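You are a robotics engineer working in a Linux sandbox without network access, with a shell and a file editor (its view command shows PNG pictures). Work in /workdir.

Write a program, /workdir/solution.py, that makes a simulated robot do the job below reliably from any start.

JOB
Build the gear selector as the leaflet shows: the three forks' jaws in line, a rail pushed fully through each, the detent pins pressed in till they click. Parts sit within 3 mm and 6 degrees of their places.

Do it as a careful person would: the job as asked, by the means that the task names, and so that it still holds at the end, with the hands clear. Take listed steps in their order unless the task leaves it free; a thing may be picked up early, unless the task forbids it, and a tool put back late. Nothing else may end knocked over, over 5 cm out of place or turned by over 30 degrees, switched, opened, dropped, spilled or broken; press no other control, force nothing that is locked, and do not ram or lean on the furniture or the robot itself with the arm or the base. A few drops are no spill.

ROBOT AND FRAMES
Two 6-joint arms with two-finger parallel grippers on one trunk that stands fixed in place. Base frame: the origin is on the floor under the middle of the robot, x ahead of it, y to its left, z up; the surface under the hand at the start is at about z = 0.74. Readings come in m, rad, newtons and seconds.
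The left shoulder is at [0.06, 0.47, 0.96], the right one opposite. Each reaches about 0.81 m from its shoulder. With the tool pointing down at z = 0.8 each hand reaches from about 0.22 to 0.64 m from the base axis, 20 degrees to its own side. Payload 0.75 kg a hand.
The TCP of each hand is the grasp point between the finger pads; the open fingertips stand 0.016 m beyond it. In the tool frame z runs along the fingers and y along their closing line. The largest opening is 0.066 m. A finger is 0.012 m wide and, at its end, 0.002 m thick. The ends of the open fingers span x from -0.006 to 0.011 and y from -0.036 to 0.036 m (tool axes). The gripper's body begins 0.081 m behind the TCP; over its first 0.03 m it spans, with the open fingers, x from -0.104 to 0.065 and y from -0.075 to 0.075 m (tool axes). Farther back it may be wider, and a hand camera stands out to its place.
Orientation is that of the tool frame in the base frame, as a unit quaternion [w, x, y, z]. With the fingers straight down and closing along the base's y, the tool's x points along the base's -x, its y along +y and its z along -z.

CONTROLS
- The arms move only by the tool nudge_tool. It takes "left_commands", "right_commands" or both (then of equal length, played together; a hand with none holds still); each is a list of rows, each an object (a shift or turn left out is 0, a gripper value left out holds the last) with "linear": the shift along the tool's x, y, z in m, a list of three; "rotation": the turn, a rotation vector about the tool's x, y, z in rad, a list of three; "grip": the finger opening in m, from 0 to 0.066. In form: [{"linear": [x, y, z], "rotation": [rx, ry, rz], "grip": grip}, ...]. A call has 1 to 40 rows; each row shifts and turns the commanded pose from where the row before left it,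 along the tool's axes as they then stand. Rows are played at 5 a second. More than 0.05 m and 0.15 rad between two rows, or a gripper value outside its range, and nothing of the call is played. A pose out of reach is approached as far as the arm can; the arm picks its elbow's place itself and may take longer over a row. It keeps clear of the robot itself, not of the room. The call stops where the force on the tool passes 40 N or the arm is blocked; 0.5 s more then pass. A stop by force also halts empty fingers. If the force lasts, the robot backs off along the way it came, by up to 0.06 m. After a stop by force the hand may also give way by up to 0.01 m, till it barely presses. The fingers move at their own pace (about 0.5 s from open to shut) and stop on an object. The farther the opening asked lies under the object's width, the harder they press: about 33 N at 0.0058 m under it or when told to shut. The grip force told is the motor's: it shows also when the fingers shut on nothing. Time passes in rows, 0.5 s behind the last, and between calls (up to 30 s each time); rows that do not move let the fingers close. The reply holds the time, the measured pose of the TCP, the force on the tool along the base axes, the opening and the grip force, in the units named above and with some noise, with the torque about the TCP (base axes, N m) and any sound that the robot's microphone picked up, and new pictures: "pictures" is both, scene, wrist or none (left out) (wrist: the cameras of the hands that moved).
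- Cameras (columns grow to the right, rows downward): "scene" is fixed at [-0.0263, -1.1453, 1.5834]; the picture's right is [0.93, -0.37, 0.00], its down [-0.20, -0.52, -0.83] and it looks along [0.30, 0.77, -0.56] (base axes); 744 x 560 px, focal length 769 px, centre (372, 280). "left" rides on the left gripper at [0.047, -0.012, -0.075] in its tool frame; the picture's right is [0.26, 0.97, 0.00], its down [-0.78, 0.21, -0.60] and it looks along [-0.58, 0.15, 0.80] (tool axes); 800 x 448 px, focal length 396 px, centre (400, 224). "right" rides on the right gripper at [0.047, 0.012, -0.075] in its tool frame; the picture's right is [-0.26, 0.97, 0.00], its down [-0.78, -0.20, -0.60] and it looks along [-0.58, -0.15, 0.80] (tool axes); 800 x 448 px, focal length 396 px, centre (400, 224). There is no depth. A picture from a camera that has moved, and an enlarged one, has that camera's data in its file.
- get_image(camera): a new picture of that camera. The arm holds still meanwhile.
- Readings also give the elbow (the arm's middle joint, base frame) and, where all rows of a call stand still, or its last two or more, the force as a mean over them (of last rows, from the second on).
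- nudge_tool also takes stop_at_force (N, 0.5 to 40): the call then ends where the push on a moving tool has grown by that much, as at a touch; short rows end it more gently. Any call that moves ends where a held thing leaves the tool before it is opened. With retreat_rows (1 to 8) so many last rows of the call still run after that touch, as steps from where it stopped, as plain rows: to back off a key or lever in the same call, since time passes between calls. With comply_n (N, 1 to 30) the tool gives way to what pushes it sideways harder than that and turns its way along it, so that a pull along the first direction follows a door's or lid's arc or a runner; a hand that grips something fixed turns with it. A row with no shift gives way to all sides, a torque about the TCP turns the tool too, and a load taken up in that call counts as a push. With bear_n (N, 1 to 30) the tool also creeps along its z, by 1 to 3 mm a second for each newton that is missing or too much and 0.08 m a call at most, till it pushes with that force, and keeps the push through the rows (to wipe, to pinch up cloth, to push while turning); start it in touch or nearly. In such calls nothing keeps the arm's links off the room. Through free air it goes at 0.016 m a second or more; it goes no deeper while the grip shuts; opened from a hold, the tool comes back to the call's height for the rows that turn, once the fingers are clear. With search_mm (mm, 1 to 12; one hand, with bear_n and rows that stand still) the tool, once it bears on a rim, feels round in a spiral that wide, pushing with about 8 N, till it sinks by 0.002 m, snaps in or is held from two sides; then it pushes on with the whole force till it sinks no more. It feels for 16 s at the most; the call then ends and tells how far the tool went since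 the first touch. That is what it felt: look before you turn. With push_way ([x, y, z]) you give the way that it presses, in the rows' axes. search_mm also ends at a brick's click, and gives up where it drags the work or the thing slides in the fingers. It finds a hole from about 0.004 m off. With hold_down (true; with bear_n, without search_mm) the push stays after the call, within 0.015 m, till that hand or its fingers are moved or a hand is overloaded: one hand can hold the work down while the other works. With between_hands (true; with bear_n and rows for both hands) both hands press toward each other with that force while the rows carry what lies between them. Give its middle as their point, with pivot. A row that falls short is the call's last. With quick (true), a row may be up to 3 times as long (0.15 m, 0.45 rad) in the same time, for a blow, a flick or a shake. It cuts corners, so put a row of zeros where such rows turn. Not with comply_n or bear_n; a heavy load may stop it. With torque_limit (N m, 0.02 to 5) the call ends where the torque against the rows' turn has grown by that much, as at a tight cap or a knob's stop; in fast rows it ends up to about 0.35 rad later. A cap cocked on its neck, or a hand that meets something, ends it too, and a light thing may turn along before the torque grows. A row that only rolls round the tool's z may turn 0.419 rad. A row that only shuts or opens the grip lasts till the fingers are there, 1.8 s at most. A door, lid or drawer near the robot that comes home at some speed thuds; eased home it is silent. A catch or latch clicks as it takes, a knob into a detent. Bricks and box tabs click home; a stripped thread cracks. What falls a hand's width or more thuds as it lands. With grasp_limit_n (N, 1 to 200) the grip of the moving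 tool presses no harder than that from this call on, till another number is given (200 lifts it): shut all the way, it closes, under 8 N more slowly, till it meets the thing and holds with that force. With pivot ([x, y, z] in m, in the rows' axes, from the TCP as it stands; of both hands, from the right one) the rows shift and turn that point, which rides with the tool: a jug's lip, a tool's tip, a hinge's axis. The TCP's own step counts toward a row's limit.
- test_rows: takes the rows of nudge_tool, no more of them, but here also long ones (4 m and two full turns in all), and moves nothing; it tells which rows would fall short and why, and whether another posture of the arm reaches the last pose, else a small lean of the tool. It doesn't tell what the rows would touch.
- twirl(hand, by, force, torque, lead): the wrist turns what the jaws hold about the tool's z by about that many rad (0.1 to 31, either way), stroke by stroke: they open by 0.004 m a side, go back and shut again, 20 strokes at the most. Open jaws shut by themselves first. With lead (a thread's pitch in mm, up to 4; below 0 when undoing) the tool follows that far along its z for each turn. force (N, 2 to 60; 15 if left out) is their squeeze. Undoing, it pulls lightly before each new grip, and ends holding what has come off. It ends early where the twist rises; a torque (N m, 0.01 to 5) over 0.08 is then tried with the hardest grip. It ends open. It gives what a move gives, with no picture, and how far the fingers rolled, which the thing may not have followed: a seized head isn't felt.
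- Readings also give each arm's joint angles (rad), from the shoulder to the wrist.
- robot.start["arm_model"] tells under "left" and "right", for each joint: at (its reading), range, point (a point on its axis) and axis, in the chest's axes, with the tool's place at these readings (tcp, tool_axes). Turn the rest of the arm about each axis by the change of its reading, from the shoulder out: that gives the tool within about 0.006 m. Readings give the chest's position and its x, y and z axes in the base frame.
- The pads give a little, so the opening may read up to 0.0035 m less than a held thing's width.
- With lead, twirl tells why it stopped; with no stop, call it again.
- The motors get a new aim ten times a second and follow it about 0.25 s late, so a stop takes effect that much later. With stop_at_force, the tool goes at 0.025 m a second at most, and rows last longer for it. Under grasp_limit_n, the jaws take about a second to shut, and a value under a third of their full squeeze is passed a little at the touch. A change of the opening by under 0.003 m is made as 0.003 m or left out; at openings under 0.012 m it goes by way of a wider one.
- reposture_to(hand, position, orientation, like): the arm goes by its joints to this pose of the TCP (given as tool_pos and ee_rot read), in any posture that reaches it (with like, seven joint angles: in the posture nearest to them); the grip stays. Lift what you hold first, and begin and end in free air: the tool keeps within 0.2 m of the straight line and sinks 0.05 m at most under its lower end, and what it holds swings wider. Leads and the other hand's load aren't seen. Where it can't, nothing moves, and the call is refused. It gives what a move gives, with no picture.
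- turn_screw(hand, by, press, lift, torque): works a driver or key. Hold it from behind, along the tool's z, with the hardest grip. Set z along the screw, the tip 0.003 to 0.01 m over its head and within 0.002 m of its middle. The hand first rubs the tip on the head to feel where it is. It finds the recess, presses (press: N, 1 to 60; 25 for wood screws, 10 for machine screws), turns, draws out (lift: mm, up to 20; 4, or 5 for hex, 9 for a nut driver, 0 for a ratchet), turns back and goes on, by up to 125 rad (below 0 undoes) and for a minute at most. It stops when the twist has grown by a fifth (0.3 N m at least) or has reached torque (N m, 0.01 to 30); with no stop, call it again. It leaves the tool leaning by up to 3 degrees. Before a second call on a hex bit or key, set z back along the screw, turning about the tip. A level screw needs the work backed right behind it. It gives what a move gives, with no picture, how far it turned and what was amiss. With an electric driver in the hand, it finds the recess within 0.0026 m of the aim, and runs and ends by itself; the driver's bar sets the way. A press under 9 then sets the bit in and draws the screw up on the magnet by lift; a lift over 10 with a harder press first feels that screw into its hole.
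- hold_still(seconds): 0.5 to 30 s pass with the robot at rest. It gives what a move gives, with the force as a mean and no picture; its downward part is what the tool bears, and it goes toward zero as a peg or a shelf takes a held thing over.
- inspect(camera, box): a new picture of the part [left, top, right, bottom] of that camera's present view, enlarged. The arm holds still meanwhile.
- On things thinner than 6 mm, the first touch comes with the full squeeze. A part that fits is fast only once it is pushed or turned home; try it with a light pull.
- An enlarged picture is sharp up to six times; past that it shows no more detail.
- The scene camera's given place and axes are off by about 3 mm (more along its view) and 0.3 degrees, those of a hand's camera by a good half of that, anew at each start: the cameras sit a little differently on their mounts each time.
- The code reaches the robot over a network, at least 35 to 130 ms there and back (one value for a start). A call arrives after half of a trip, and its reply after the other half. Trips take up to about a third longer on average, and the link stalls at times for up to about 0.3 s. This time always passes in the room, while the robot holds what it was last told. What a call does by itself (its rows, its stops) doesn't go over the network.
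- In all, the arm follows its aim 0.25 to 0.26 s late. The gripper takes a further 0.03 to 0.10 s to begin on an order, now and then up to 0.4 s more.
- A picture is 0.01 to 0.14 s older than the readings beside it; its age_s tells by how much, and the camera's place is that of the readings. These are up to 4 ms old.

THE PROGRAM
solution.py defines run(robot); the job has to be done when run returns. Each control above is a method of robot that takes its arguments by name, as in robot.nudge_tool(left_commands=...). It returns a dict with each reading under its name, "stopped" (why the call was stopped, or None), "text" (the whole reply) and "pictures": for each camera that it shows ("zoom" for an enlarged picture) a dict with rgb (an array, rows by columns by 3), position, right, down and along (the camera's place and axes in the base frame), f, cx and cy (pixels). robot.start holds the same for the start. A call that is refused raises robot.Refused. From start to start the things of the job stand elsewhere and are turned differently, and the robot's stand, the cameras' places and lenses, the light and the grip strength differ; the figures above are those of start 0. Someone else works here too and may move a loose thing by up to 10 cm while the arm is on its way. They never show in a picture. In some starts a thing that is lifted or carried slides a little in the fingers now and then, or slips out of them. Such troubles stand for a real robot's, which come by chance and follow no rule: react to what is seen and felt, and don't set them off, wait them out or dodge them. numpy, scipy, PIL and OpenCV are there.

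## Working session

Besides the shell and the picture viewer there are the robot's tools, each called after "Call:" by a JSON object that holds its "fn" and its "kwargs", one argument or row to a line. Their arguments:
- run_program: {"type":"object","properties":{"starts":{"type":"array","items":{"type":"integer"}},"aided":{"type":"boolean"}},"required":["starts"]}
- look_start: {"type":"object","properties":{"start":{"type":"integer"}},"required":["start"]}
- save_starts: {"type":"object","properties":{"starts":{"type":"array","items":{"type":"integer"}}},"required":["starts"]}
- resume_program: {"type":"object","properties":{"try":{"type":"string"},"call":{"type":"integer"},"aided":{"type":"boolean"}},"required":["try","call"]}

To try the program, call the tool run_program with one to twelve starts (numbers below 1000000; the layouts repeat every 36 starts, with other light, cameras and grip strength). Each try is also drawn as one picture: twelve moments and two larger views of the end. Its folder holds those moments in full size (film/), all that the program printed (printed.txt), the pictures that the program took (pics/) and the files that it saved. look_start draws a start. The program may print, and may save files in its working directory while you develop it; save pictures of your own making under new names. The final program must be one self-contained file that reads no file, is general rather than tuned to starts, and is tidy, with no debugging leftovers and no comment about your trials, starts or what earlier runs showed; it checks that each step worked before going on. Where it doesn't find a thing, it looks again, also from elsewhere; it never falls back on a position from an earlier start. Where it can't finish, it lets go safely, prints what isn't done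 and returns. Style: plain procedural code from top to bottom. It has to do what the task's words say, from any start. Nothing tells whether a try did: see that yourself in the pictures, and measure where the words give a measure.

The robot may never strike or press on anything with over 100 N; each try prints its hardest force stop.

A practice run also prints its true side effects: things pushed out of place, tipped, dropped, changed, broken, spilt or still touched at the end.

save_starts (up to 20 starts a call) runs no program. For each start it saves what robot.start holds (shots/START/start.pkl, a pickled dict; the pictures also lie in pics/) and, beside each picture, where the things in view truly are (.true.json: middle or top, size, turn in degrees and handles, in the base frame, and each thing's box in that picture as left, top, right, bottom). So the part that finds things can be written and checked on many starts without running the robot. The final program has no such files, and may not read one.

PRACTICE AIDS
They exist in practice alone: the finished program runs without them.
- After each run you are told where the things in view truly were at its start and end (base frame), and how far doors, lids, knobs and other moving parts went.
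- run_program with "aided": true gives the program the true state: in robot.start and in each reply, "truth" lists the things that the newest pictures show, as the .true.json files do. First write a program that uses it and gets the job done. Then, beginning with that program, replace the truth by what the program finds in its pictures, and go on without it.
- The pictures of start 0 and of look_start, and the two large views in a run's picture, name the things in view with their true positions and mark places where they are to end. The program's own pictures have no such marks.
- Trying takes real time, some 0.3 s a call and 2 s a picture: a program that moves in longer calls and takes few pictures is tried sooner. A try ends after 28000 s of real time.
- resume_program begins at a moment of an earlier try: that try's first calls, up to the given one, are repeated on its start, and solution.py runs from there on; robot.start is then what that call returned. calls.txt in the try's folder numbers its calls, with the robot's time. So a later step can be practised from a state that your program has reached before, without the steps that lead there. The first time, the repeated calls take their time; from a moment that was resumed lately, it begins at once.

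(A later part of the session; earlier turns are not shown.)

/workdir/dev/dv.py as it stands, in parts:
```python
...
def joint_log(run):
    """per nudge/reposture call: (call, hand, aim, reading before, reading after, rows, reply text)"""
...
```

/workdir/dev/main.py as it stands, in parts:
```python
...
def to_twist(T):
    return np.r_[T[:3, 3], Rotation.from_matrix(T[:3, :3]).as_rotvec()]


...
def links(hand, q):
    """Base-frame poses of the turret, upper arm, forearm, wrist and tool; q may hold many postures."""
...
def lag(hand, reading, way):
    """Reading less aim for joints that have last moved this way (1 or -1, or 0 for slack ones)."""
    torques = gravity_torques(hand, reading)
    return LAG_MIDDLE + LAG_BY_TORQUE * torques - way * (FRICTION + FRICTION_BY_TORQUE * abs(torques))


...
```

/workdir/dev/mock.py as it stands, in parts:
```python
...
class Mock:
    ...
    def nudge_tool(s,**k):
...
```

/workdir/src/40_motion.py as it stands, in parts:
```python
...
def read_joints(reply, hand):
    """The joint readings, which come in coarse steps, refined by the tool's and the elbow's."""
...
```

```bash
cd /workdir; grep -v "view call\|  step" runs/020_start2/log.txt | cut -c1-170; cat tmp/mockall.txt
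```

```text
SURVEY 38
part cranked fork [145.2 231.2  62.3] [-0. -0.  1.] 0.53
part cranked fork [ 85.4 231.5  62.5] [-0. -0.  1.] 0.53
part straight fork [-96.  -44.   58.2] [-0. -0.  1.] 0.49
part pin [-128.6  132.1    9.2] [-0.27  0.96 -0.03] 0.64
part pin [-152.7   75.1    9.2] [-0.  1.  0.] 0.62
part pin [-53.1 383.1   9. ] [-0.88 -0.47 -0.03] 0.61
part rail [  83.7 -139.     8.1] [ 0.99  0.14 -0.01] 0.52
part rail [ 172.5 -271.2   20.9] [-0.  1.  0.] 0.51
part rail [ 68.2 -10.8  18.3] [ 0.  1. -0.] 0.36
  refit 107 cranked fork q 0.46 n 459 doubt 0.38 [-0.2  0.6 -0.6  0.   0.1  0.1] s0.50 l0.44
 examined 107 cranked fork [ 84.8 231.4  61.8] [-0.  0.  1.] short None 
MOVE 107 cra l c2.4(0.4+1.5) w10 tilt 30/29 cpu 160
  refit 112 cranked fork q 0.48 n 162 doubt 0.50 [ 0.   1.  -0.9  0.5  0.   0.1] l0.48
 crept 121 take_hold left -0.2
 grip 122 left 0 -> 10.3
  measure_held 131 cranked fork q 0.57 n 211 doubt 2.39 [ 1.4  0.1  1.6 -1.1  0.8  0.8] s0.57
  measure_held 135 cranked fork q 0.38 n 514 doubt 0.38 [-0.8  0.3 -2.5  0.7 -0.3 -0.7] s0.54 r0.26
  measure_held 139 cranked fork q 0.40 n 784 doubt 0.31 [ 0.2  0.4  0.1  0.5 -0.4 -0.5] s0.51 r0.35 r0.36
 crept 146 feed_in left -1.7
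 crept 154 feed_in left 0.0
 grip 156 left 20.6 -> 20.5
  refit 167 cranked fork q 0.45 n 630 doubt 0.36 [ 0.4 -0.1  0.2  0.1 -0.2  0.4] s0.43 r0.47
 examined 167 cranked fork [-11.5  22.   78.3] [-0.  0.  1.] short 0.3104043921291897 [-0.1 -0.2  0.3]
  refit 181 straight fork q 0.47 n 534 doubt 0.37 [-0.   0.4 -0.1  0.4  0.1  0.4] s0.49 r0.42
 examined 181 straight fork [-96.  -44.   58.2] [ 0.   -0.01  1.  ] short None 
MOVE 181 str r c2.0(0.3+1.3) w10 tilt 0/0 cpu 165
  refit 185 straight fork q 0.40 n 200 doubt 0.44 [-0.2 -0.4 -0.2 -0.5  0.1 -0. ] r0.40
 crept 195 take_hold left -1.5
 grip 196 right 0 -> 10.3
  measure_held 205 straight fork q 0.25 n 354 doubt 0.64 [ 1.3 -0.5 -1.8  0.7 -0.5 -0.1] r0.46 s0.15
  measure_held 210 straight fork q 0.26 n 647 doubt 0.37 [ 0.2 -0.3  1.3  0.8 -0.3 -0.2] r0.51 s0.16 l0.26
  measure_held 210 straight fork q 0.48 n 677 doubt 0.35 [ 0.5  0.2  5.6  0.5 -0.6  0. ] r0.51 s0.55 l0.41
  measure_held 210 straight fork q 0.48 n 677 doubt 0.34 [ 0.5  0.2  5.6  0.5 -0.7  0. ] r0.51 s0.55 l0.41
  measure_held 210 straight fork q 0.48 n 677 doubt 0.35 [ 0.5  0.2  5.6  0.5 -0.6  0. ] r0.51 s0.55 l0.41
  measure_held 210 straight fork q 0.22 n 668 doubt 0.36 [ 3.8  0.5  5.5  0.5 -6.5 -0.3] r0.19 s0.35 l0.13
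  measure_held 216 straight fork q 0.53 n 357 doubt 0.59 [-1.  -0.   0.2 -0.   0.4  0.1] r0.55 s0.52
  measure_held 220 straight fork q 0.52 n 518 doubt 0.34 [ 0.5 -0.1 -0.5 -0.1 -0.2 -0.4] r0.54 s0.51 l0.50
 crept 227 feed_in left -0.5
 crept 235 feed_in left 0.5
 grip 237 right 20.6 -> 20.1
  refit 249 straight fork q 0.47 n 522 doubt 0.36 [ 0.5  0.9 -0.6 -0.  -0.1 -0.3] s0.50 r0.45
 examined 249 straight fork [  0.5 -19.8  78.2] [-0.  0.  1.] short 0.19759876682573818 [0.5 0.1 0.2]
  refit 263 cranked fork q 0.43 n 612 doubt 0.36 [ 0.5  0.2 -0.4 -0.2 -0.  -0. ] s0.44 l0.41
 examined 263 cranked fork [144.9 231.6  61.9] [-0.01 -0.    1.  ] short None 
MOVE 263 cra l RELAY c4.6(0.6+1.4) w10 tilt 30/29 cpu 174
  refit 268 cranked fork q 0.48 n 179 doubt 0.46 [-0.2  0.9 -0.3  0.6  0.   0.2] l0.48
 crept 277 take_hold left 0.2
 grip 278 left 0 -> 10.3
  measure_held 287 cranked fork q 0.52 n 237 doubt 2.35 [-2.   0.4  0.2  0.   4.6  0.6] s0.52
  measure_held 291 cranked fork q 0.43 n 548 doubt 0.38 [ 0.7  0.2  0.6  0.3 -0.7 -0.5] s0.51 r0.37
  measure_held 295 cranked fork q 0.42 n 864 doubt 0.31 [ 0.1 -0.  -0.1 -0.  -0.1 -0.1] s0.50 r0.37 r0.41
 crept 306 feed_in left 0.3
 grip 308 left 20.6 -> 20.1
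  refit 319 cranked fork q 0.47 n 717 doubt 0.36 [-0.2 -1.1  0.8 -0.4  0.1  0. ] s0.49 r0.45
 examined 319 cranked fork [-136.6  -29.1   58.3] [0. 0. 1.] short None 
MOVE 326 cra r c2.1(0.3+1.3) w10 tilt 15/14 cpu 178
  refit 330 cranked fork q 0.47 n 253 doubt 0.54 [-0.1  0.5 -0.7  0.5  0.   0.1] r0.47
 crept 340 take_hold left 0.1
 grip 341 right 0 -> 10.3
TROUBLE in follow 343 the right arm was stopped: stopped in row 9 (right hand): the held thing left the tool; the commanded pose is now the measured one
TROUBLE in tidy_up 343 the cranked fork has slipped out of the fingers
SURVEY 351
part cranked fork [-11.5  22.   78.3] [-0.  0.  1.] 0.53
part straight fork [  0.5 -19.8  78.2] [-0.  0.  1.] 0.49
part pin [-128.6  132.1    9.2] [-0.27  0.96 -0.03] 0.64
part pin [-152.7   75.1    9.2] [-0.  1.  0.] 0.62
part pin [-53.1 383.1   9. ] [-0.88 -0.47 -0.03] 0.61
part rail [  83.7 -139.     8.1] [ 0.99  0.14 -0.01] 0.52
part rail [ 172.5 -271.2   20.9] [-0.  1.  0.] 0.51
part rail [ 68.2 -10.8  18.3] [ 0.  1. -0.] 0.36
part cranked fork [-140.2  -23.3   58.2] [ 0. -0.  1.] 0.52
  refit 375 cranked fork q 0.45 n 733 doubt 0.36 [ 0.  -0.3  0.2 -0.4  0.1  0. ] s0.47 r0.43
 examined 375 cranked fork [-140.1  -23.2   58.4] [0. 0. 1.] short None 
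MOVE 375 cra r c2.1(0.3+1.3) w10 tilt 15/14 cpu 183
  refit 379 cranked fork q 0.47 n 258 doubt 0.52 [-0.1  0.4 -0.7  0.4  0.   0.1] r0.47
 crept 388 take_hold left -0.3
 grip 389 right 0 -> 10.3
  measure_held 397 cranked fork q 0.52 n 287 doubt 0.69 [-0.3  0.1 -1.8  0.1 -0.3 -0.1] r0.54 s0.51
  measure_held 401 cranked fork q 0.44 n 607 doubt 0.35 [-0.1  0.1 -0.3 -0.   0.3  0. ] r0.53 s0.51 l0.38
 crept 411 feed_in left -0.6
 crept 416 feed_in left 6.0
  measure_held 423 cranked fork q 0.49 n 305 doubt 0.68 [-0.2 -0.  -0.3 -0.1 -0.5 -0.2] r0.56 s0.49
  measure_held 427 cranked fork q 0.45 n 613 doubt 0.34 [ 0.1  0.1 -0.   0.   0.1  0.3] r0.56 s0.48 l0.40
 crept 436 feed_in left -0.0
 crept 442 feed_in left 5.9
  measure_held 449 cranked fork q 0.49 n 294 doubt 0.69 [ 0.3 -0.1  0.1  0.1 -1.1 -0.2] r0.54 s0.49
  measure_held 453 cranked fork q 0.45 n 601 doubt 0.34 [ 0.1  0.1 -0.9  0.   0.1  0.3] r0.56 s0.47 l0.42
 crept 461 feed_in left -0.2
 crept 466 feed_in left 6.9
TROUBLE in set_down 468 the cranked fork doesn't go in
  measure_held 476 cranked fork q 0.49 n 202 doubt 0.50 [ 0.1 -0.7 -0.4 -1.  -0.7 -0.6] r0.58 s0.48
  measure_held 480 cranked fork q 0.48 n 510 doubt 0.33 [ 0.3  0.3  0.5  0.3 -0.2 -0.2] r0.62 s0.47 l0.48
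 crept 491 feed_in left 0.8
 grip 493 right 20.6 -> 20.5
  refit 504 cranked fork q 0.42 n 577 doubt 0.36 [ 0.1  0.2 -0.7  0.2 -0.2 -0.2] s0.42 r0.42
 examined 504 cranked fork [-140.6   -3.9   58.2] [ 0. -0.  1.] short None 
MOVE 511 cra r c2.1(0.3+1.3) w10 tilt 14/14 cpu 192
  refit 515 cranked fork q 0.47 n 251 doubt 0.51 [-0.3  0.4 -0.3  0.   0.1  0.1] r0.47
 crept 525 take_hold left -0.7
 grip 526 right 0 -> 10.3
  measure_held 535 cranked fork q 0.51 n 296 doubt 0.66 [ 0.3 -0.  -0.9  0.4 -0.3  0.3] r0.55 s0.51
  measure_held 539 cranked fork q 0.43 n 617 doubt 0.35 [-0.3  0.  -0.2 -0.   0.4 -0.1] r0.51 s0.50 l0.37
 crept 544 feed_in left 0.0
 crept 549 feed_in left 6.7
  measure_held 556 cranked fork q 0.20 n 306 doubt 0.64 [ 2.   0.1 -2.1 -0.6 -0.6 -0.2] r0.50 s0.16
  measure_held 560 cranked fork q 0.22 n 520 doubt 0.43 [ 0.4  0.2 -1.2 -0.2  0.3 -0.3] r0.52 s0.13 l0.29
  measure_held 560 cranked fork q 0.49 n 515 doubt 0.32 [-1.2 -0.1  5.1 -0.3  0.2 -0.2] r0.62 s0.51 l0.44
  measure_held 560 cranked fork q 0.27 n 566 doubt 0.33 [10.4 -0.1  0.4  0.1  1.4  0.9] r0.14 s0.42 l0.10
  measure_held 560 cranked fork q 0.46 n 522 doubt 0.32 [-0.9 -0.1  5.  -0.3  0.8 -0.1] r0.49 s0.48 l0.43
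  measure_held 560 cranked fork q 0.47 n 523 doubt 0.32 [-0.1  0.   4.5 -0.3  0.4 -0.3] r0.45 s0.49 l0.44
  measure_held 566 cranked fork q 0.52 n 287 doubt 0.69 [-1.5  0.   0.9  0.1 -0.1 -0.2] r0.58 s0.51
  measure_held 570 cranked fork q 0.50 n 495 doubt 0.32 [ 1.2  0.1 -0.6  0.1 -0.   0. ] r0.53 s0.51 l0.48
 crept 577 feed_in left 0.3
 crept 582 feed_in left 6.4
  measure_held 589 cranked fork q 0.50 n 306 doubt 0.68 [-0.7  0.1  0.1  0.3 -0.1 -0.3] r0.63 s0.49
  measure_held 593 cranked fork q 0.47 n 542 doubt 0.32 [ 0.3  0.  -0.4 -0.   0.3  0.4] r0.60 s0.49 l0.43
 crept 601 feed_in left -1.4
 crept 608 feed_in left 0.6
 grip 610 right 20.6 -> 20.1
  refit 622 cranked fork q 0.47 n 493 doubt 0.38 [ 0.3  0.5 -0.7 -0.7  0.3 -0.1] s0.49 r0.45
 examined 622 cranked fork [ 12.  -62.   78.1] [-0.   -0.01  1.  ] short 0.22338459793920862 [0.8 0.6 0.2]
  refit 637 rail q 0.54 n 307 doubt 0.40 [-0.1  0.1  0.5  0.1  0.4  0. ] s0.55 r0.58 r0.49
  refit 642 rail q 0.57 n 513 doubt 0.29 [-0.1 -0.1 -0.  -0.  -0.  -0. ] s0.54 r0.58 r0.49 r0.66 r0.55
 examined 642 rail [  84.2 -138.9    7.6] [ 0.99  0.14 -0.01] short None 
MOVE 642 rai r c3.2(1.8+1.4) w12 tilt 20/14 cpu 204
  refit 647 rail q 0.51 n 182 doubt 1.21 [ 0.4 -0.4 -0.7 -0.1 -0.7 -0. ] r0.51 r0.49
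 crept 657 take_hold left 0.3
 grip 658 right 0 -> 11.0
  measure_held 667 rail q 0.33 n 149 doubt 2.27 [ 1.7  0.  -0.6 -0.  -1.2 -0.1] r0.42 s0.34 s0.28
  measure_held 673 rail q 0.41 n 241 doubt 0.55 [-1.3  0.   0.7  0.   0.7  0. ] r0.39 s0.37 s0.31 l0.68 l0.39
  measure_held 678 rail q 0.50 n 450 doubt 0.35 [-0.1 -0.  -0.   0.   0.   0. ] r0.40 s0.40 s0.32 l0.66 l0.39 l0.67 l0.58
 crept 686 feed_in left -0.1
 crept 710 feed_in left 0.3
 grip 712 right 22 -> 22.0
  refit 726 rail q 0.46 n 262 doubt 0.46 [ 1.2  0.4 -0.   0.1 -0.7  0. ] s0.52 s0.35 r0.47 r0.57
  refit 731 rail q 0.51 n 405 doubt 0.26 [ 0.1 -0.  -0.1 -0.   0.  -0. ] s0.52 s0.36 r0.47 r0.57 r0.66 r0.42
 examined 731 rail [ 37.9 -81.6  40.1] [0. 1. 0.] short 67.28441988503376 [ -0.6 -67.3  -0.2]
PUSH_RAIL 738
  refit 742 rail q 0.55 n 57 doubt 4.11 [ 1.4  0.2 -1.  -0.  -0.1 -0. ] r0.55
 crept 751 take_hold left 4.3
TROUBLE in take_hold 752 something is in the way to the rail
PUSH_RAIL 760
  refit 764 rail q 0.56 n 57 doubt 4.17 [ 1.   0.2  0.   0.2 -0.   0. ] r0.56
 crept 774 take_hold left 0.3
 grip 775 right 0 -> 17.1
TROUBLE in follow 791 the right arm was stopped: stopped in row 2 (right hand): the force on the tool passed its limit at 40 N (the readings are from after the stop); the
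 grip 793 right 28 -> 28.1
PUSH_RAIL 802
  refit 806 rail q 0.56 n 60 doubt 4.34 [ 1.   0.7 -3.6 -0.1 -0.7 -0. ] r0.56
TROUBLE in take_hold 806 the rail lies otherwise than planned
PUSH_RAIL 813
  refit 817 rail q 0.57 n 57 doubt 4.34 [ 0.7  0.  -0.3  0.1  0.   0. ] r0.57
 crept 824 take_hold left 11.5
TROUBLE in take_hold 825 something is in the way to the rail
PUSH_RAIL 833
  refit 837 rail q 0.58 n 57 doubt 4.43 [ 0.4  0.1  0.   0.1 -0.3  0. ] r0.58
 crept 844 take_hold left 12.6
TROUBLE in take_hold 845 something is in the way to the rail
0 cpu 68 calls 1167 pics 388 t 1465 moves 10 trouble: no way to bring a pin to its place | left to do: ['pin']
1 cpu 56 calls 1007 pics 344 t 1244 moves 8 trouble: no way to bring a pin to its place | left to do: ['pin', 'pin']
2 cpu 43 calls 1110 pics 337 t 1438 moves 10 left to do: []
3 cpu 49 calls 1236 pics 379 t 1675 moves 11 left to do: []
4 cpu 48 calls 692 pics 238 t 835 moves 6 trouble: no way to bring a rail to its place | left to do: ['rail', 'pin', 'pin', 'pin']
5 cpu 53 calls 1233 pics 385 t 1577 moves 11 left to do: []
6 cpu 59 calls 1254 pics 385 t 1639 moves 11 left to do: []
7 cpu 68 calls 1176 pics 388 t 1518 moves 10 trouble: no way to bring a pin to its place | left to do: ['pin']
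8 cpu 58 calls 1226 pics 379 t 1617 moves 11 left to do: []
9 cpu 49 calls 902 pics 300 t 1132 moves 7 trouble: no way to bring a pin to its place | left to do: ['pin', 'pin', 'pin']
10 cpu 61 calls 248 pics 106 t 292 moves 2 trouble: no way to bring a cranked fork to its place | left to do: ['cranked fork', 'rail', 'rail', 'rail', 'pin', 'pin', 'pin']
11 cpu 60 calls 1102 pics 365 t 1340 moves 9 trouble: no way to bring a pin to its place | left to do: ['pin']
12 cpu 45 calls 1180 pics 362 t 1532 moves 10 left to do: []
13 cpu 55 calls 1074 pics 358 t 1230 moves 9 trouble: no way to bring a pin to its place | left to do: ['pin']
14 cpu 71 calls 1053 pics 347 t 1349 moves 9 trouble: no way to bring a pin to its place | left to do: ['pin']
15 cpu 35 calls 618 pics 218 t 701 moves 5 trouble: no way to bring a rail to its place | left to do: ['rail', 'pin', 'pin', 'pin']
16 cpu 50 calls 581 pics 179 t 749 moves 6 trouble: no free way for the left arm | left to do: ['rail', 'rail', 'pin', 'pin', 'pin']
17 cpu 52 calls 1059 pics 354 t 1349 moves 9 trouble: no way to bring a pin to its place | left to do: ['pin', 'pin']
18 cpu 80 calls 240 pics 103 t 277 moves 2 trouble: no way to bring a cranked fork to its place | left to do: ['cranked fork', 'rail', 'rail', 'rail', 'pin', 'pin', 'pin']
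19 cpu 71 calls 1248 pics 387 t 1622 moves 11 left to do: []
```

```bash
cd /workdir; grep "  step" runs/020_start2/log.txt | awk '($2>=404 && $2<=416)||($2>=436&&$2<=442)||($2>=600&&$2<=608)||($2>=744&&$2<=791)||($2>=818&&$2<=824)' | cut -c1-110
```

```text
    step 404 asked 7.1 left 4.9 side [-2.6 -0.4  0. ] rot [-5. 14.  7.] F [-7. -4. -0.]  
    step 405 asked 4.1 left 1.6 side [-2.  -1.6  0. ] rot [-8. 17.  8.] F [-9. -5. -1.]  
    step 406 asked 2.6 left 1.4 side [0.7 0.2 0. ] rot [-5. 13.  7.] F [-9. -5. -1.]  
    step 407 asked 1.2 left 1.3 side [0.8 0.3 0. ] rot [-5. 13.  7.] F [-5. -3. -1.]  
    step 408 asked -0.2 left 1.3 side [0.9 0.3 0. ] rot [-5. 13.  7.] F [-4. -2.  1.]  
    step 409 asked -1.4 left 0.6 side [1.3 0.5 0. ] rot [-4. 12.  7.] F [-3. -2.  1.]  
    step 410 asked -2.2 left 0.4 side [1.6 0.6 0. ] rot [-4. 11.  9.] F [-1. -1.  1.]  
    step 411 asked -3.0 left -0.6 side [1.8 1.  0. ] rot [-4. 10.  9.] F [-2. -1.  1.]  
    step 412 asked 8.4 left 7.0 side [ 0.5 -0.2  0. ] rot [-5. 13.  8.] F [4. 2. 1.]  
    step 413 asked 6.4 left 6.4 side [ 0.1 -0.4  0. ] rot [-6. 14.  9.] F [-1.  0.  0.]  
    step 414 asked 4.4 left 6.3 side [0.3 0.2 0. ] rot [-3. 14.  8.] F [1. 2. 3.]  
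    step 415 asked 2.4 left 6.2 side [0.3 0.2 0. ] rot [-3. 14.  8.] F [-1. -1.  5.]  
    step 416 asked 0.4 left 6.0 side [1.  1.1 0. ] rot [-0. 11.  6.] F [ 4.  2. 12.]  
    step 436 asked -1.3 left -0.0 side [1.2 0.3 0. ] rot [-4.  8.  9.] F [1. 2. 2.]  
    step 437 asked 9.0 left 8.2 side [-0.1 -0.5  0. ] rot [-5. 11.  8.] F [2. 1. 1.]  
    step 438 asked 7.0 left 7.5 side [ 0.8 -0.2  0. ] rot [-3.  8.  8.] F [2. 1. 2.]  
    step 439 asked 5.0 left 6.2 side [0.5 0.2 0. ] rot [-3.  9.  8.] F [0. 1. 3.]  
    step 440 asked 3.0 left 6.1 side [0.5 0.3 0. ] rot [-1. 10.  7.] F [3. 1. 9.]  
    step 441 asked 1.0 left 5.9 side [0.7 0.6 0. ] rot [2. 8. 5.] F [ 4.  1. 14.]  
    step 442 asked -1.0 left 5.9 side [1.1 1.3 0. ] rot [5. 6. 4.] F [ 3.  1. 14.]  
    step 600 asked 3.1 left 3.1 side [-2.1  1.2  0. ] rot [-8.  5.  4.] F [1. 1. 1.]  
    step 601 asked 0.1 left -1.4 side [-1.8  0.   0. ] rot [-11.   9.   5.] F [-2. -2. -0.]  
    step 602 asked 7.6 left 7.3 side [-0.   0.3  0. ] rot [-8.  5.  5.] F [2. 1. 1.]  
    step 603 asked 5.6 left 6.7 side [ 0.4 -0.2  0. ] rot [-8.  4.  3.] F [ 1. -2.  3.]  
    step 604 asked 3.6 left 2.9 side [ 0.7 -0.3  0. ] rot [-8.  4.  3.] F [2. 2. 1.]  
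    step 605 asked 1.6 left 1.0 side [ 0.5 -0.4  0. ] rot [-8.  5.  2.] F [2. 0. 3.]  
    step 606 asked -0.4 left 0.6 side [ 0.5 -0.4  0. ] rot [-8.  5.  2.] F [-5. -4.  4.]  
    step 607 asked -2.4 left 0.5 side [ 0.7 -0.2  0. ] rot [-8.  4.  2.] F [ 1. -1.  9.]  
    step 608 asked -4.4 left 0.6 side [0.7 1.4 0. ] rot [-2.  4.  3.] F [ 3.  1. 12.]  
    step 744 asked 28.1 left 27.1 side [-1.5 -1.1 -0.3] rot [-6.  9.  5.] F [-0. -1.  2.]  
    step 745 asked 24.1 left 21.7 side [-2.3 -1.2 -0.3] rot [-8. 12.  6.] F [-4. -1.  2.]  
    step 746 asked 20.1 left 18.3 side [-1.4 -1.4 -0.4] rot [-9. 15.  7.] F [-7. -2.  1.]  
    step 747 asked 16.1 left 15.3 side [-1.7  0.1  0. ] rot [-9. 15. 10.] F [-6. -3.  3.]  
    step 748 asked 12.1 left 11.9 side [-0.7 -0.3 -0.1] rot [-10.  15.   9.] F [-7. -2.  2.]  
    step 749 asked 8.1 left 7.5 side [-0.3 -0.3 -0.1] rot [-10.  16.   8.] F [-6. -2.  2.]  
    step 750 asked 4.1 left 7.7 side [5.8 2.3 0.6] rot [-1. -1.  3.] F [-7. -2.  2.]  
    step 751 asked 0.1 left 4.3 side [6.1 2.8 0.8] rot [-2. -2.  4.] F [-5. -2.  3.]  
    step 765 asked 31.4 left 29.5 side [-2.2 -1.3 -0.4] rot [-8. 14.  5.] F [-3. -1.  2.]  
    step 766 asked 27.4 left 25.0 side [-2.6 -2.2 -0.6] rot [-10.  19.   4.] F [-6. -3.  3.]  
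    step 767 asked 23.4 left 22.9 side [-1.  -0.5 -0.1] rot [-9. 16.  6.] F [-8. -2.  1.]  
    step 768 asked 19.4 left 19.2 side [-0.5 -1.  -0.3] rot [-9. 17.  4.] F [-5. -2.  2.]  
    step 769 asked 15.4 left 15.7 side [-0.9 -0.6 -0.2] rot [-10.  16.   6.] F [-7. -2.  1.]  
    step 770 asked 11.4 left 10.1 side [-0.9 -0.4 -0.1] rot [-9. 19.  5.] F [-8. -2.  2.]  
    step 771 asked 7.4 left 7.3 side [-0.3  0.2  0.1] rot [-10.  18.   8.] F [-7. -2.  2.]  
    step 772 asked 3.4 left 6.5 side [4.5 2.4 0.7] rot [-2.  1.  4.] F [-7. -3.  3.]  
    step 773 asked -0.6 left 2.4 side [5.  2.9 0.8] rot [-3.  1.  3.] F [-7. -3.  2.]  
    step 774 asked -3.0 left 0.3 side [5.2 3.5 1. ] rot [-2.  0.  2.] F [-5. -2.  2.]  
    step 777 asked 58.5 left 59.8 side [ 2.   0.  -0.1] rot [-10.  11.  12.] F [-12.  -6.  -0.]  
    step 778 asked 53.5 left 52.9 side [ 2.   0.  -0.3] rot [-10.  10.  13.] F [-12.  -6.   1.]  
    step 779 asked 48.5 left 52.8 side [ 2.1  0.  -0.3] rot [-14.  13.  13.] F [-15. -10.   2.]  
    step 780 asked 43.5 left 43.7 side [1.4 0.  0.2] rot [-10.  11.  10.] F [-10.  -5.   0.]  
    step 781 asked 38.5 left 38.1 side [ 1.8  0.  -0.4] rot [-9. 11. 14.] F [-14.  -7.  -0.]  
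    step 782 asked 33.5 left 33.6 side [ 1.8  0.  -0.3] rot [-11.  12.  15.] F [-11.  -5.   1.]  
    step 783 asked 28.5 left 27.8 side [ 1.3  0.  -0.1] rot [-9. 10. 13.] F [-12.  -5.   2.]  
    step 784 asked 23.5 left 22.9 side [ 1.6  0.  -0.2] rot [-9. 10. 14.] F [-13.  -7.   2.]  
    step 785 asked 18.5 left 17.4 side [ 1.5  0.  -0.4] rot [-9.  9. 14.] F [-14.  -7.   3.]  
    step 786 asked 13.5 left 13.2 side [ 1.2  0.  -0.3] rot [-10.  10.  15.] F [-16.  -9.   4.]  
    step 787 asked 8.5 left 13.1 side [ 1.3  0.  -0.4] rot [-17.  16.  14.] F [-20. -14.   5.]  
    step 788 asked 3.5 left 13.0 side [ 1.4  0.  -0.4] rot [-22.  17.  14.] F [-22. -18.   8.]  
    step 789 asked -1.5 left 12.7 side [ 1.8  0.  -0.5] rot [-31.  25.  14.] F [-28. -23.  12.]  
    step 818 asked 31.3 left 28.1 side [-2.2 -1.5 -0.3] rot [ 1. 12.  1.] F [-1. -1.  2.]  
    step 819 asked 27.3 left 24.9 side [-2.8 -1.8 -0.4] rot [-1. 15.  2.] F [-8. -3.  1.]  
    step 820 asked 23.3 left 23.0 side [-0.6 -0.5 -0.1] rot [-0. 12.  4.] F [-7. -4.  1.]  
    step 821 asked 19.3 left 19.2 side [-1.1 -0.3 -0.1] rot [-1. 15.  5.] F [-6. -4.  2.]  
    step 822 asked 15.3 left 14.2 side [-0.5 -0.6 -0.1] rot [-3. 16.  5.] F [-7. -4.  2.]  
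    step 823 asked 11.3 left 14.4 side [5.6 3.4 0.8] rot [4. 3. 5.] F [-8. -3.  2.]  
    step 824 asked 7.3 left 11.5 side [5.1 3.4 0.8] rot [ 5. -4.  3.] F [2. 1. 2.]  
```

View /workdir/runs/020_start2/film.png

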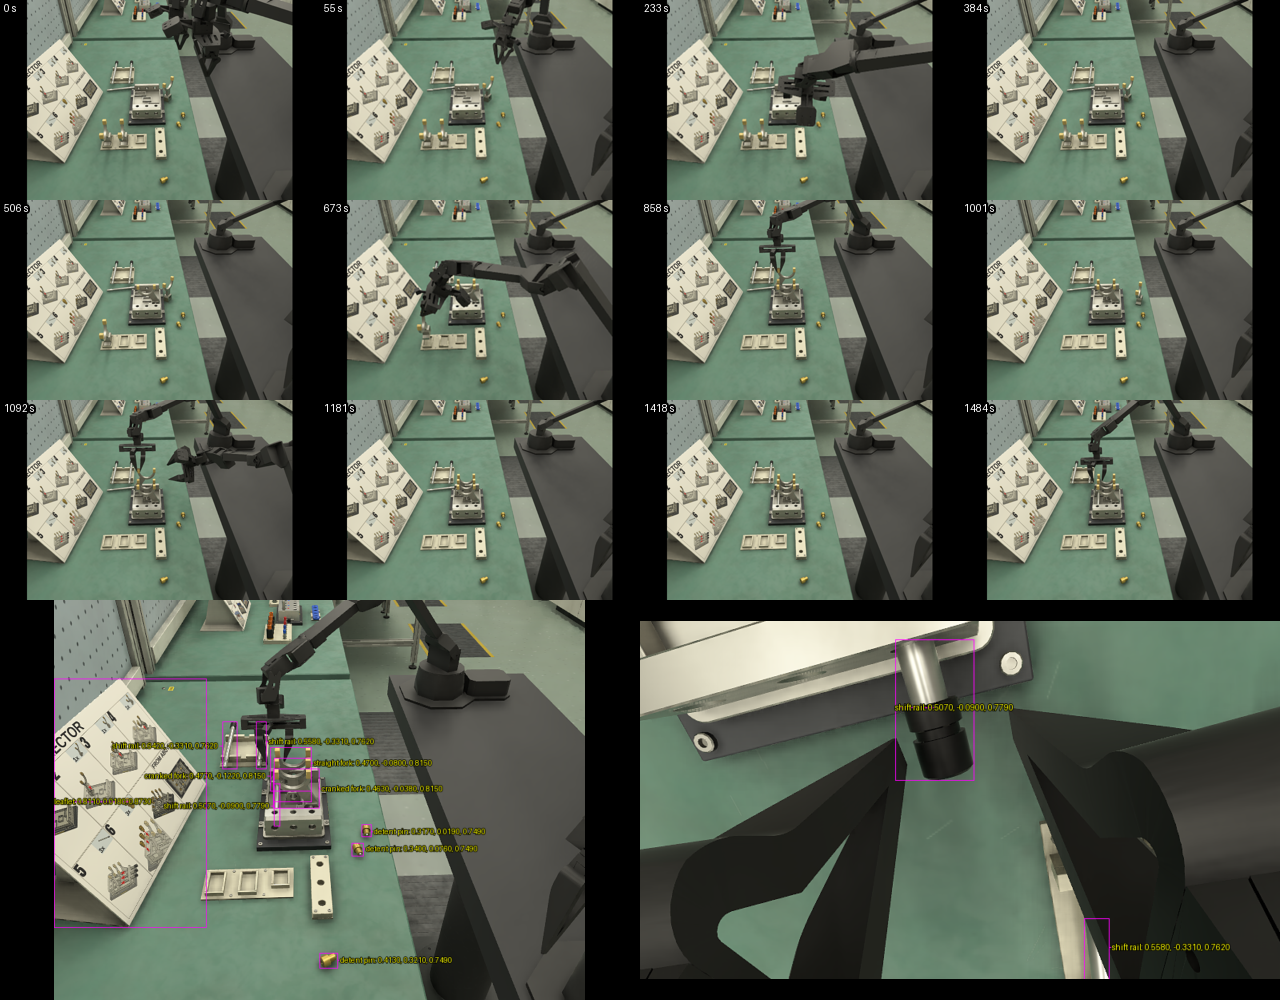

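```bash
cd /workdir/dev; cat > t38.py <<'EOF'
from dv import *
L=joint_log(sys.argv[1]); a=list(map(int,sys.argv[2:]))
for r in L:
    if any(lo<=r.call<=hi for lo,hi in zip(a[::2],a[1::2])):
        A=links(r.hand,r.aim)[-1]
        print(r.call,r.hand[0],r.rows,'q',r.after.round(2),'dq',((r.after-r.before)*1e3).round(0),'lag',((r.after-r.aim)*1e3).round(0),'model',(lag(r.hand,r.after,0)*1e3).round(0))
EOF
python t38.py 020 186 190 380 383 402 408 742 752
```

```text
186 r 2 q [ 0.86  0.64  1.22  0.03  1.29 -1.6 ] dq [ -0.   4.   7.   0. -12.  -0.] lag [ 0.  4. -0. -1.  6. -0.] model [ 0. 26.  6. -0. -0. -0.]
187 r 2 q [ 0.86  0.64  1.22  0.03  1.28 -1.6 ] dq [  0.   5.   6.  -0. -11.  -0.] lag [ 1.  4.  2. -1.  5.  1.] model [ 0. 26.  6. -0. -0.  0.]
188 r 2 q [ 0.86  0.65  1.23  0.03  1.27 -1.6 ] dq [-0.  4.  4.  0. -8. -0.] lag [ 1.  2.  4. -1.  5.  1.] model [ 0. 26.  6. -0. -0.  0.]
189 r 2 q [ 0.86  0.66  1.23  0.03  1.26 -1.6 ] dq [  1.   9.   1.  -0. -10.   1.] lag [ 2.  5.  1. -2.  5.  3.] model [ 0. 26.  6. -0. -0.  0.]
190 r 2 q [ 0.86  0.66  1.24  0.03  1.25 -1.6 ] dq [ -0.   5.   6.  -0. -11.  -0.] lag [ 2.  6.  0. -2.  4.  4.] model [ 0. 26.  6. -0. -0. -0.]
380 r 3 q [ 1.06  0.63  1.27 -0.12  1.47 -0.5 ] dq [ -1.   1.  18.  -2. -20.   0.] lag [ 2.  4.  5. -2.  1. -4.] model [ 0. 25.  6.  1. -1.  0.]
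381 r 2 q [ 1.06  0.63  1.28 -0.12  1.46 -0.5 ] dq [ 0.  3.  3. -0. -7.  2.] lag [ 2.  4.  3. -2.  3. -4.] model [ 0. 25.  6.  1. -1.  0.]
382 r 2 q [ 1.06  0.64  1.29 -0.12  1.45 -0.5 ] dq [  0.   3.  11.  -1. -15.  -0.] lag [ 3.  5.  4. -3. -0. -5.] model [ 0. 25.  6.  1. -1.  0.]
383 r 2 q [ 1.06  0.64  1.3  -0.12  1.43 -0.49] dq [ -1.   0.  13.  -0. -12.   2.] lag [ 3.  4.  6. -3. -0. -3.] model [ 0. 25.  6.  1. -1.  0.]
402 r 2 q [0.57 0.71 1.09 0.27 1.22 2.14] dq [  0.   9.   4.   1. -15.  -3.] lag [ 1.  5. 10. -3. -2.  1.] model [ 0. 27.  6. -2.  0.  0.]
403 r 2 q [0.57 0.71 1.09 0.27 1.22 2.14] dq [-1.  5.  0.  2. -1. -4.] lag [ 1.  6. 13. -2. -2. -1.] model [ 0. 27.  6. -2.  0.  0.]
404 r 2 q [0.57 0.72 1.09 0.27 1.22 2.14] dq [-0.  5. -0. -0. -0.  1.] lag [ 3.  5. 17. -2. -2.  1.] model [ 0. 27.  6. -2.  0.  0.]
405 r 2 q [0.57 0.73 1.09 0.27 1.22 2.13] dq [-2.  8. -3. -0.  0. -3.] lag [ 2.  6. 22. -2. -2. -1.] model [ 0. 27.  6. -2.  0.  0.]
406 r 2 q [0.57 0.73 1.08 0.27 1.22 2.14] dq [ -0.   7. -12.   1.  -0.   1.] lag [ 1.  6. 22. -1. -8. -2.] model [ 0. 27.  6. -2.  0.  0.]
407 r 2 q [0.57 0.73 1.08 0.27 1.22 2.14] dq [-0.  0. -1.  0.  0. -0.] lag [ 1.  8. 17. -1. -4. -2.] model [ 0. 27.  6. -2.  0.  0.]
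408 r 2 q [0.57 0.73 1.08 0.27 1.22 2.14] dq [ 0.  0. -0.  0. -0.  0.] lag [ 1.  9. 11. -2.  0. -0.] model [ 0. 27.  6. -2.  0. -0.]
742 r 5 q [0.33 0.61 1.51 0.33 0.97 1.8 ] dq [ 10.  47.   5.   9. -47. -10.] lag [-2.  5. -4. -8. 10.  4.] model [ 0. 24.  6. -2.  0.  0.]
743 r 2 q [0.33 0.61 1.51 0.34 0.96 1.8 ] dq [ 3.  8.  1.  2. -8. -2.] lag [-1.  4. -1. -8.  9.  3.] model [ 0. 24.  6. -2.  0. -0.]
744 r 2 q [0.33 0.62 1.52 0.34 0.96 1.8 ] dq [ 0. 10.  0.  3. -7. -2.] lag [-3.  5.  3. -7.  9.  3.] model [ 0. 25.  6. -2.  0.  0.]
745 r 2 q [0.33 0.63 1.51 0.34 0.95 1.8 ] dq [ 3. 11. -0.  0. -7. -0.] lag [-1.  6.  8. -7.  6.  2.] model [ 0. 25.  5. -2.  0.  0.]
746 r 2 q [0.33 0.65 1.51 0.34 0.95 1.8 ] dq [ 1. 11. -8.  0.  0.  0.] lag [-3.  8.  9. -7.  7.  0.] model [ 0. 25.  5. -2.  0.  0.]
747 r 2 q [0.34 0.65 1.5  0.34 0.94 1.8 ] dq [ 5.  7. -3.  0. -4.  0.] lag [-0.  6. 11. -8.  7. -1.] model [ 0. 25.  5. -2.  0.  0.]
748 r 2 q [0.34 0.66 1.5  0.34 0.94 1.8 ] dq [ 0.  9. -4.  0. -5.  0.] lag [-1.  6. 12. -8.  7.  1.] model [ 0. 25.  5. -2.  0.  0.]
749 r 2 q [0.34 0.67 1.5  0.34 0.93 1.8 ] dq [ 2. 11. -3.  2. -7. -0.] lag [-1.  7. 11. -8.  7.  2.] model [ 0. 25.  5. -2.  0.  0.]
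750 r 2 q [0.34 0.68 1.48 0.35 0.92 1.8 ] dq [ -0.   7. -15.   5. -10.  -1.] lag [-3.  6. 13. -5.  2. -2.] model [ 0. 25.  5. -2.  0.  0.]
751 r 2 q [0.34 0.69 1.48 0.35 0.92 1.8 ] dq [ 3.  8. -2.  0. -7.  1.] lag [-2.  5. 12. -7.  3.  0.] model [ 0. 25.  5. -2.  0. -0.]
752 r 12 q [0.31 0.57 1.48 0.32 1.03 1.81] dq [ -30. -118.    1.  -24.  115.   14.] lag [  3.  41.   6.   0. -11.  -5.] model [ 0. 24.  6. -2.  0.  0.]
```

```bash
cd /workdir; sed -n '414,420p;786,792p' runs/020_start2/calls.txt | cut -c1-150; cat > dev/x7.py <<'EOF'
from dv import *
def body(robot):
    r=robot.start; h='right'
    def T(r): return links(h,read_joints(r,h))[-1]
    T0=T(r); down=-T0[2,:3]
    def go(tag,rows,**k):
        r=robot.nudge_tool(right_commands=rows,**k); d=T(r)
        print(tag,(d[:3,3]-T0[:3,3]).round(1),(to_twist(d@inv(T0))[3:]*1e3).round(),np.round(r[h+'_ft_force']),r['stopped'] or ''); return r
    for a in (0.015,-0.03,0.045,-0.06,0.03):
        go('yaw',[dict(rotation=list(a*down)),{}])
    r=go('search',[{}]*10,bear_n=12,search_mm=3,push_way=list(down)); print(r['text'][:400])
EOF
cat > solution.py <<'EOF'
import sys; sys.path.insert(0,'/workdir/dev')
import dv,x7
run=x7.body
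EOF
cat tmp/mockall.txt | tail -16 | cut -c1-200
```

```text
414 882.1 s nudge_tool
415 883.1 s nudge_tool
416 884.1 s nudge_tool
417 885.2 s nudge_tool
418 887.0 s nudge_tool
419 888.1 s hold_still
420 888.3 s get_image
786 1398.1 s nudge_tool
787 1399.1 s nudge_tool
788 1400.2 s nudge_tool
789 1401.2 s nudge_tool
790 1402.2 s nudge_tool
791 1403.2 s nudge_tool
792 1404.0 s reposture_to
5 cpu 53 calls 1233 pics 385 t 1577 moves 11 left to do: []
6 cpu 59 calls 1254 pics 385 t 1639 moves 11 left to do: []
7 cpu 68 calls 1176 pics 388 t 1518 moves 10 trouble: no way to bring a pin to its place | left to do: ['pin']
8 cpu 58 calls 1226 pics 379 t 1617 moves 11 left to do: []
9 cpu 49 calls 902 pics 300 t 1132 moves 7 trouble: no way to bring a pin to its place | left to do: ['pin', 'pin', 'pin']
10 cpu 61 calls 248 pics 106 t 292 moves 2 trouble: no way to bring a cranked fork to its place | left to do: ['cranked fork', 'rail', 'rail', 'rail', 'pin', 'pin', 'pin']
11 cpu 60 calls 1102 pics 365 t 1340 moves 9 trouble: no way to bring a pin to its place | left to do: ['pin']
12 cpu 45 calls 1180 pics 362 t 1532 moves 10 left to do: []
13 cpu 55 calls 1074 pics 358 t 1230 moves 9 trouble: no way to bring a pin to its place | left to do: ['pin']
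14 cpu 71 calls 1053 pics 347 t 1349 moves 9 trouble: no way to bring a pin to its place | left to do: ['pin']
15 cpu 35 calls 618 pics 218 t 701 moves 5 trouble: no way to bring a rail to its place | left to do: ['rail', 'pin', 'pin', 'pin']
16 cpu 50 calls 581 pics 179 t 749 moves 6 trouble: no free way for the left arm | left to do: ['rail', 'rail', 'pin', 'pin', 'pin']
17 cpu 52 calls 1059 pics 354 t 1349 moves 9 trouble: no way to bring a pin to its place | left to do: ['pin', 'pin']
18 cpu 80 calls 240 pics 103 t 277 moves 2 trouble: no way to bring a cranked fork to its place | left to do: ['cranked fork', 'rail', 'rail', 'rail', 'pin', 'pin', 'pin']
19 cpu 71 calls 1248 pics 387 t 1622 moves 11 left to do: []
20 cpu 122 calls 787 pics 267 t 932 moves 6 trouble: no way to bring a pin to its place | left to do: ['pin', 'pin', 'pin']
```

Call:
{"fn": "resume_program", "kwargs": {
  "try": "020_start2",
  "call": 417
}}

```text
start 2: the program ran to its end; ended at 908 s after 6 calls; force stops 0; side effects: sl fork2 is still touched; picture: runs/021_start2/film.png
truly, at the start (base frame, m): cranked fork middle [0.555, 0.175, 0.799], turned 0.0 degrees; straight fork middle [0.374, -0.104, 0.795], turned -35.0 degrees; cranked fork middle [0.615, 0.175, 0.799], turned 0.0 degrees; shift rail middle [0.558, -0.331, 0.762], turned -90.0 degrees; shift rail middle [0.554, -0.199, 0.747], turned -172.0 degrees; shift rail middle [0.642, -0.331, 0.762], turned -90.0 degrees; detent pin middle [0.34, 0.076, 0.749], turned 105.0 degrees; detent pin middle [0.317, 0.019, 0.749], turned 90.0 degrees; detent pin middle [0.413, 0.321, 0.749], turned -153.0 degrees
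truly, at the end (base frame, m): cranked fork middle [0.463, -0.038, 0.815], turned -90.0 degrees; straight fork middle [0.47, -0.08, 0.815], turned 90.0 degrees; cranked fork middle [0.478, -0.122, 0.816], turned 90.0 degrees; shift rail middle [0.558, -0.331, 0.762], turned -90.0 degrees; shift rail middle [0.554, -0.199, 0.747], turned -172.0 degrees; shift rail middle [0.642, -0.331, 0.762], turned -90.0 degrees; detent pin middle [0.34, 0.076, 0.749], turned 105.0 degrees; detent pin middle [0.317, 0.019, 0.749], turned 90.0 degrees; detent pin middle [0.413, 0.321, 0.749], turned -153.0 degrees; leaflet middle [0.811, 0.018, 0.873], turned -99.0 degrees
yaw [-0.1  0.1 -0.2] [ 2. -0. -5.] [ 4.  3. 11.] 
yaw [-0.2 -0.  -0.1] [ 3. -4.  4.] [-1. -2.  9.] 
yaw [-0.   0.  -0.2] [  5.   1. -19.] [2. 1. 9.] 
yaw [-1.  -0.1 -3.9] [-3.  1. 16.] [-9. -4. -1.] 
yaw [-0.4  0.  -4.2] [-5.  1.  1.] [2. 1. 1.] 
search [-0.4 -0.9 -6.4] [ 15.  -1. -22.] [ 5.  5. 12.] 
t: 907.7
left_tool_pos: [0.364, -0.085, 0.8877]
left_ee_rot: [0.362, 0.148, 0.892, -0.226]
left_ft_force: [-0.6, 2.1, 1.0]
left_mean force: [-0.71, 2.06, 0.89]
left_torque: [-0.01, -0.01, -0.01]
left_opening: 0.0657
left_gripper_force: 0.0
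left_joint angles: [1.176, 0.653, 0.0, 1.433, -1.012, 0.41, 1.667]
left_elbow: [0.148, 0.2583, 1.162]
right_tool_pos: [0.5061, -0.1273, 0.8675]
right_ee_rot: [-
```

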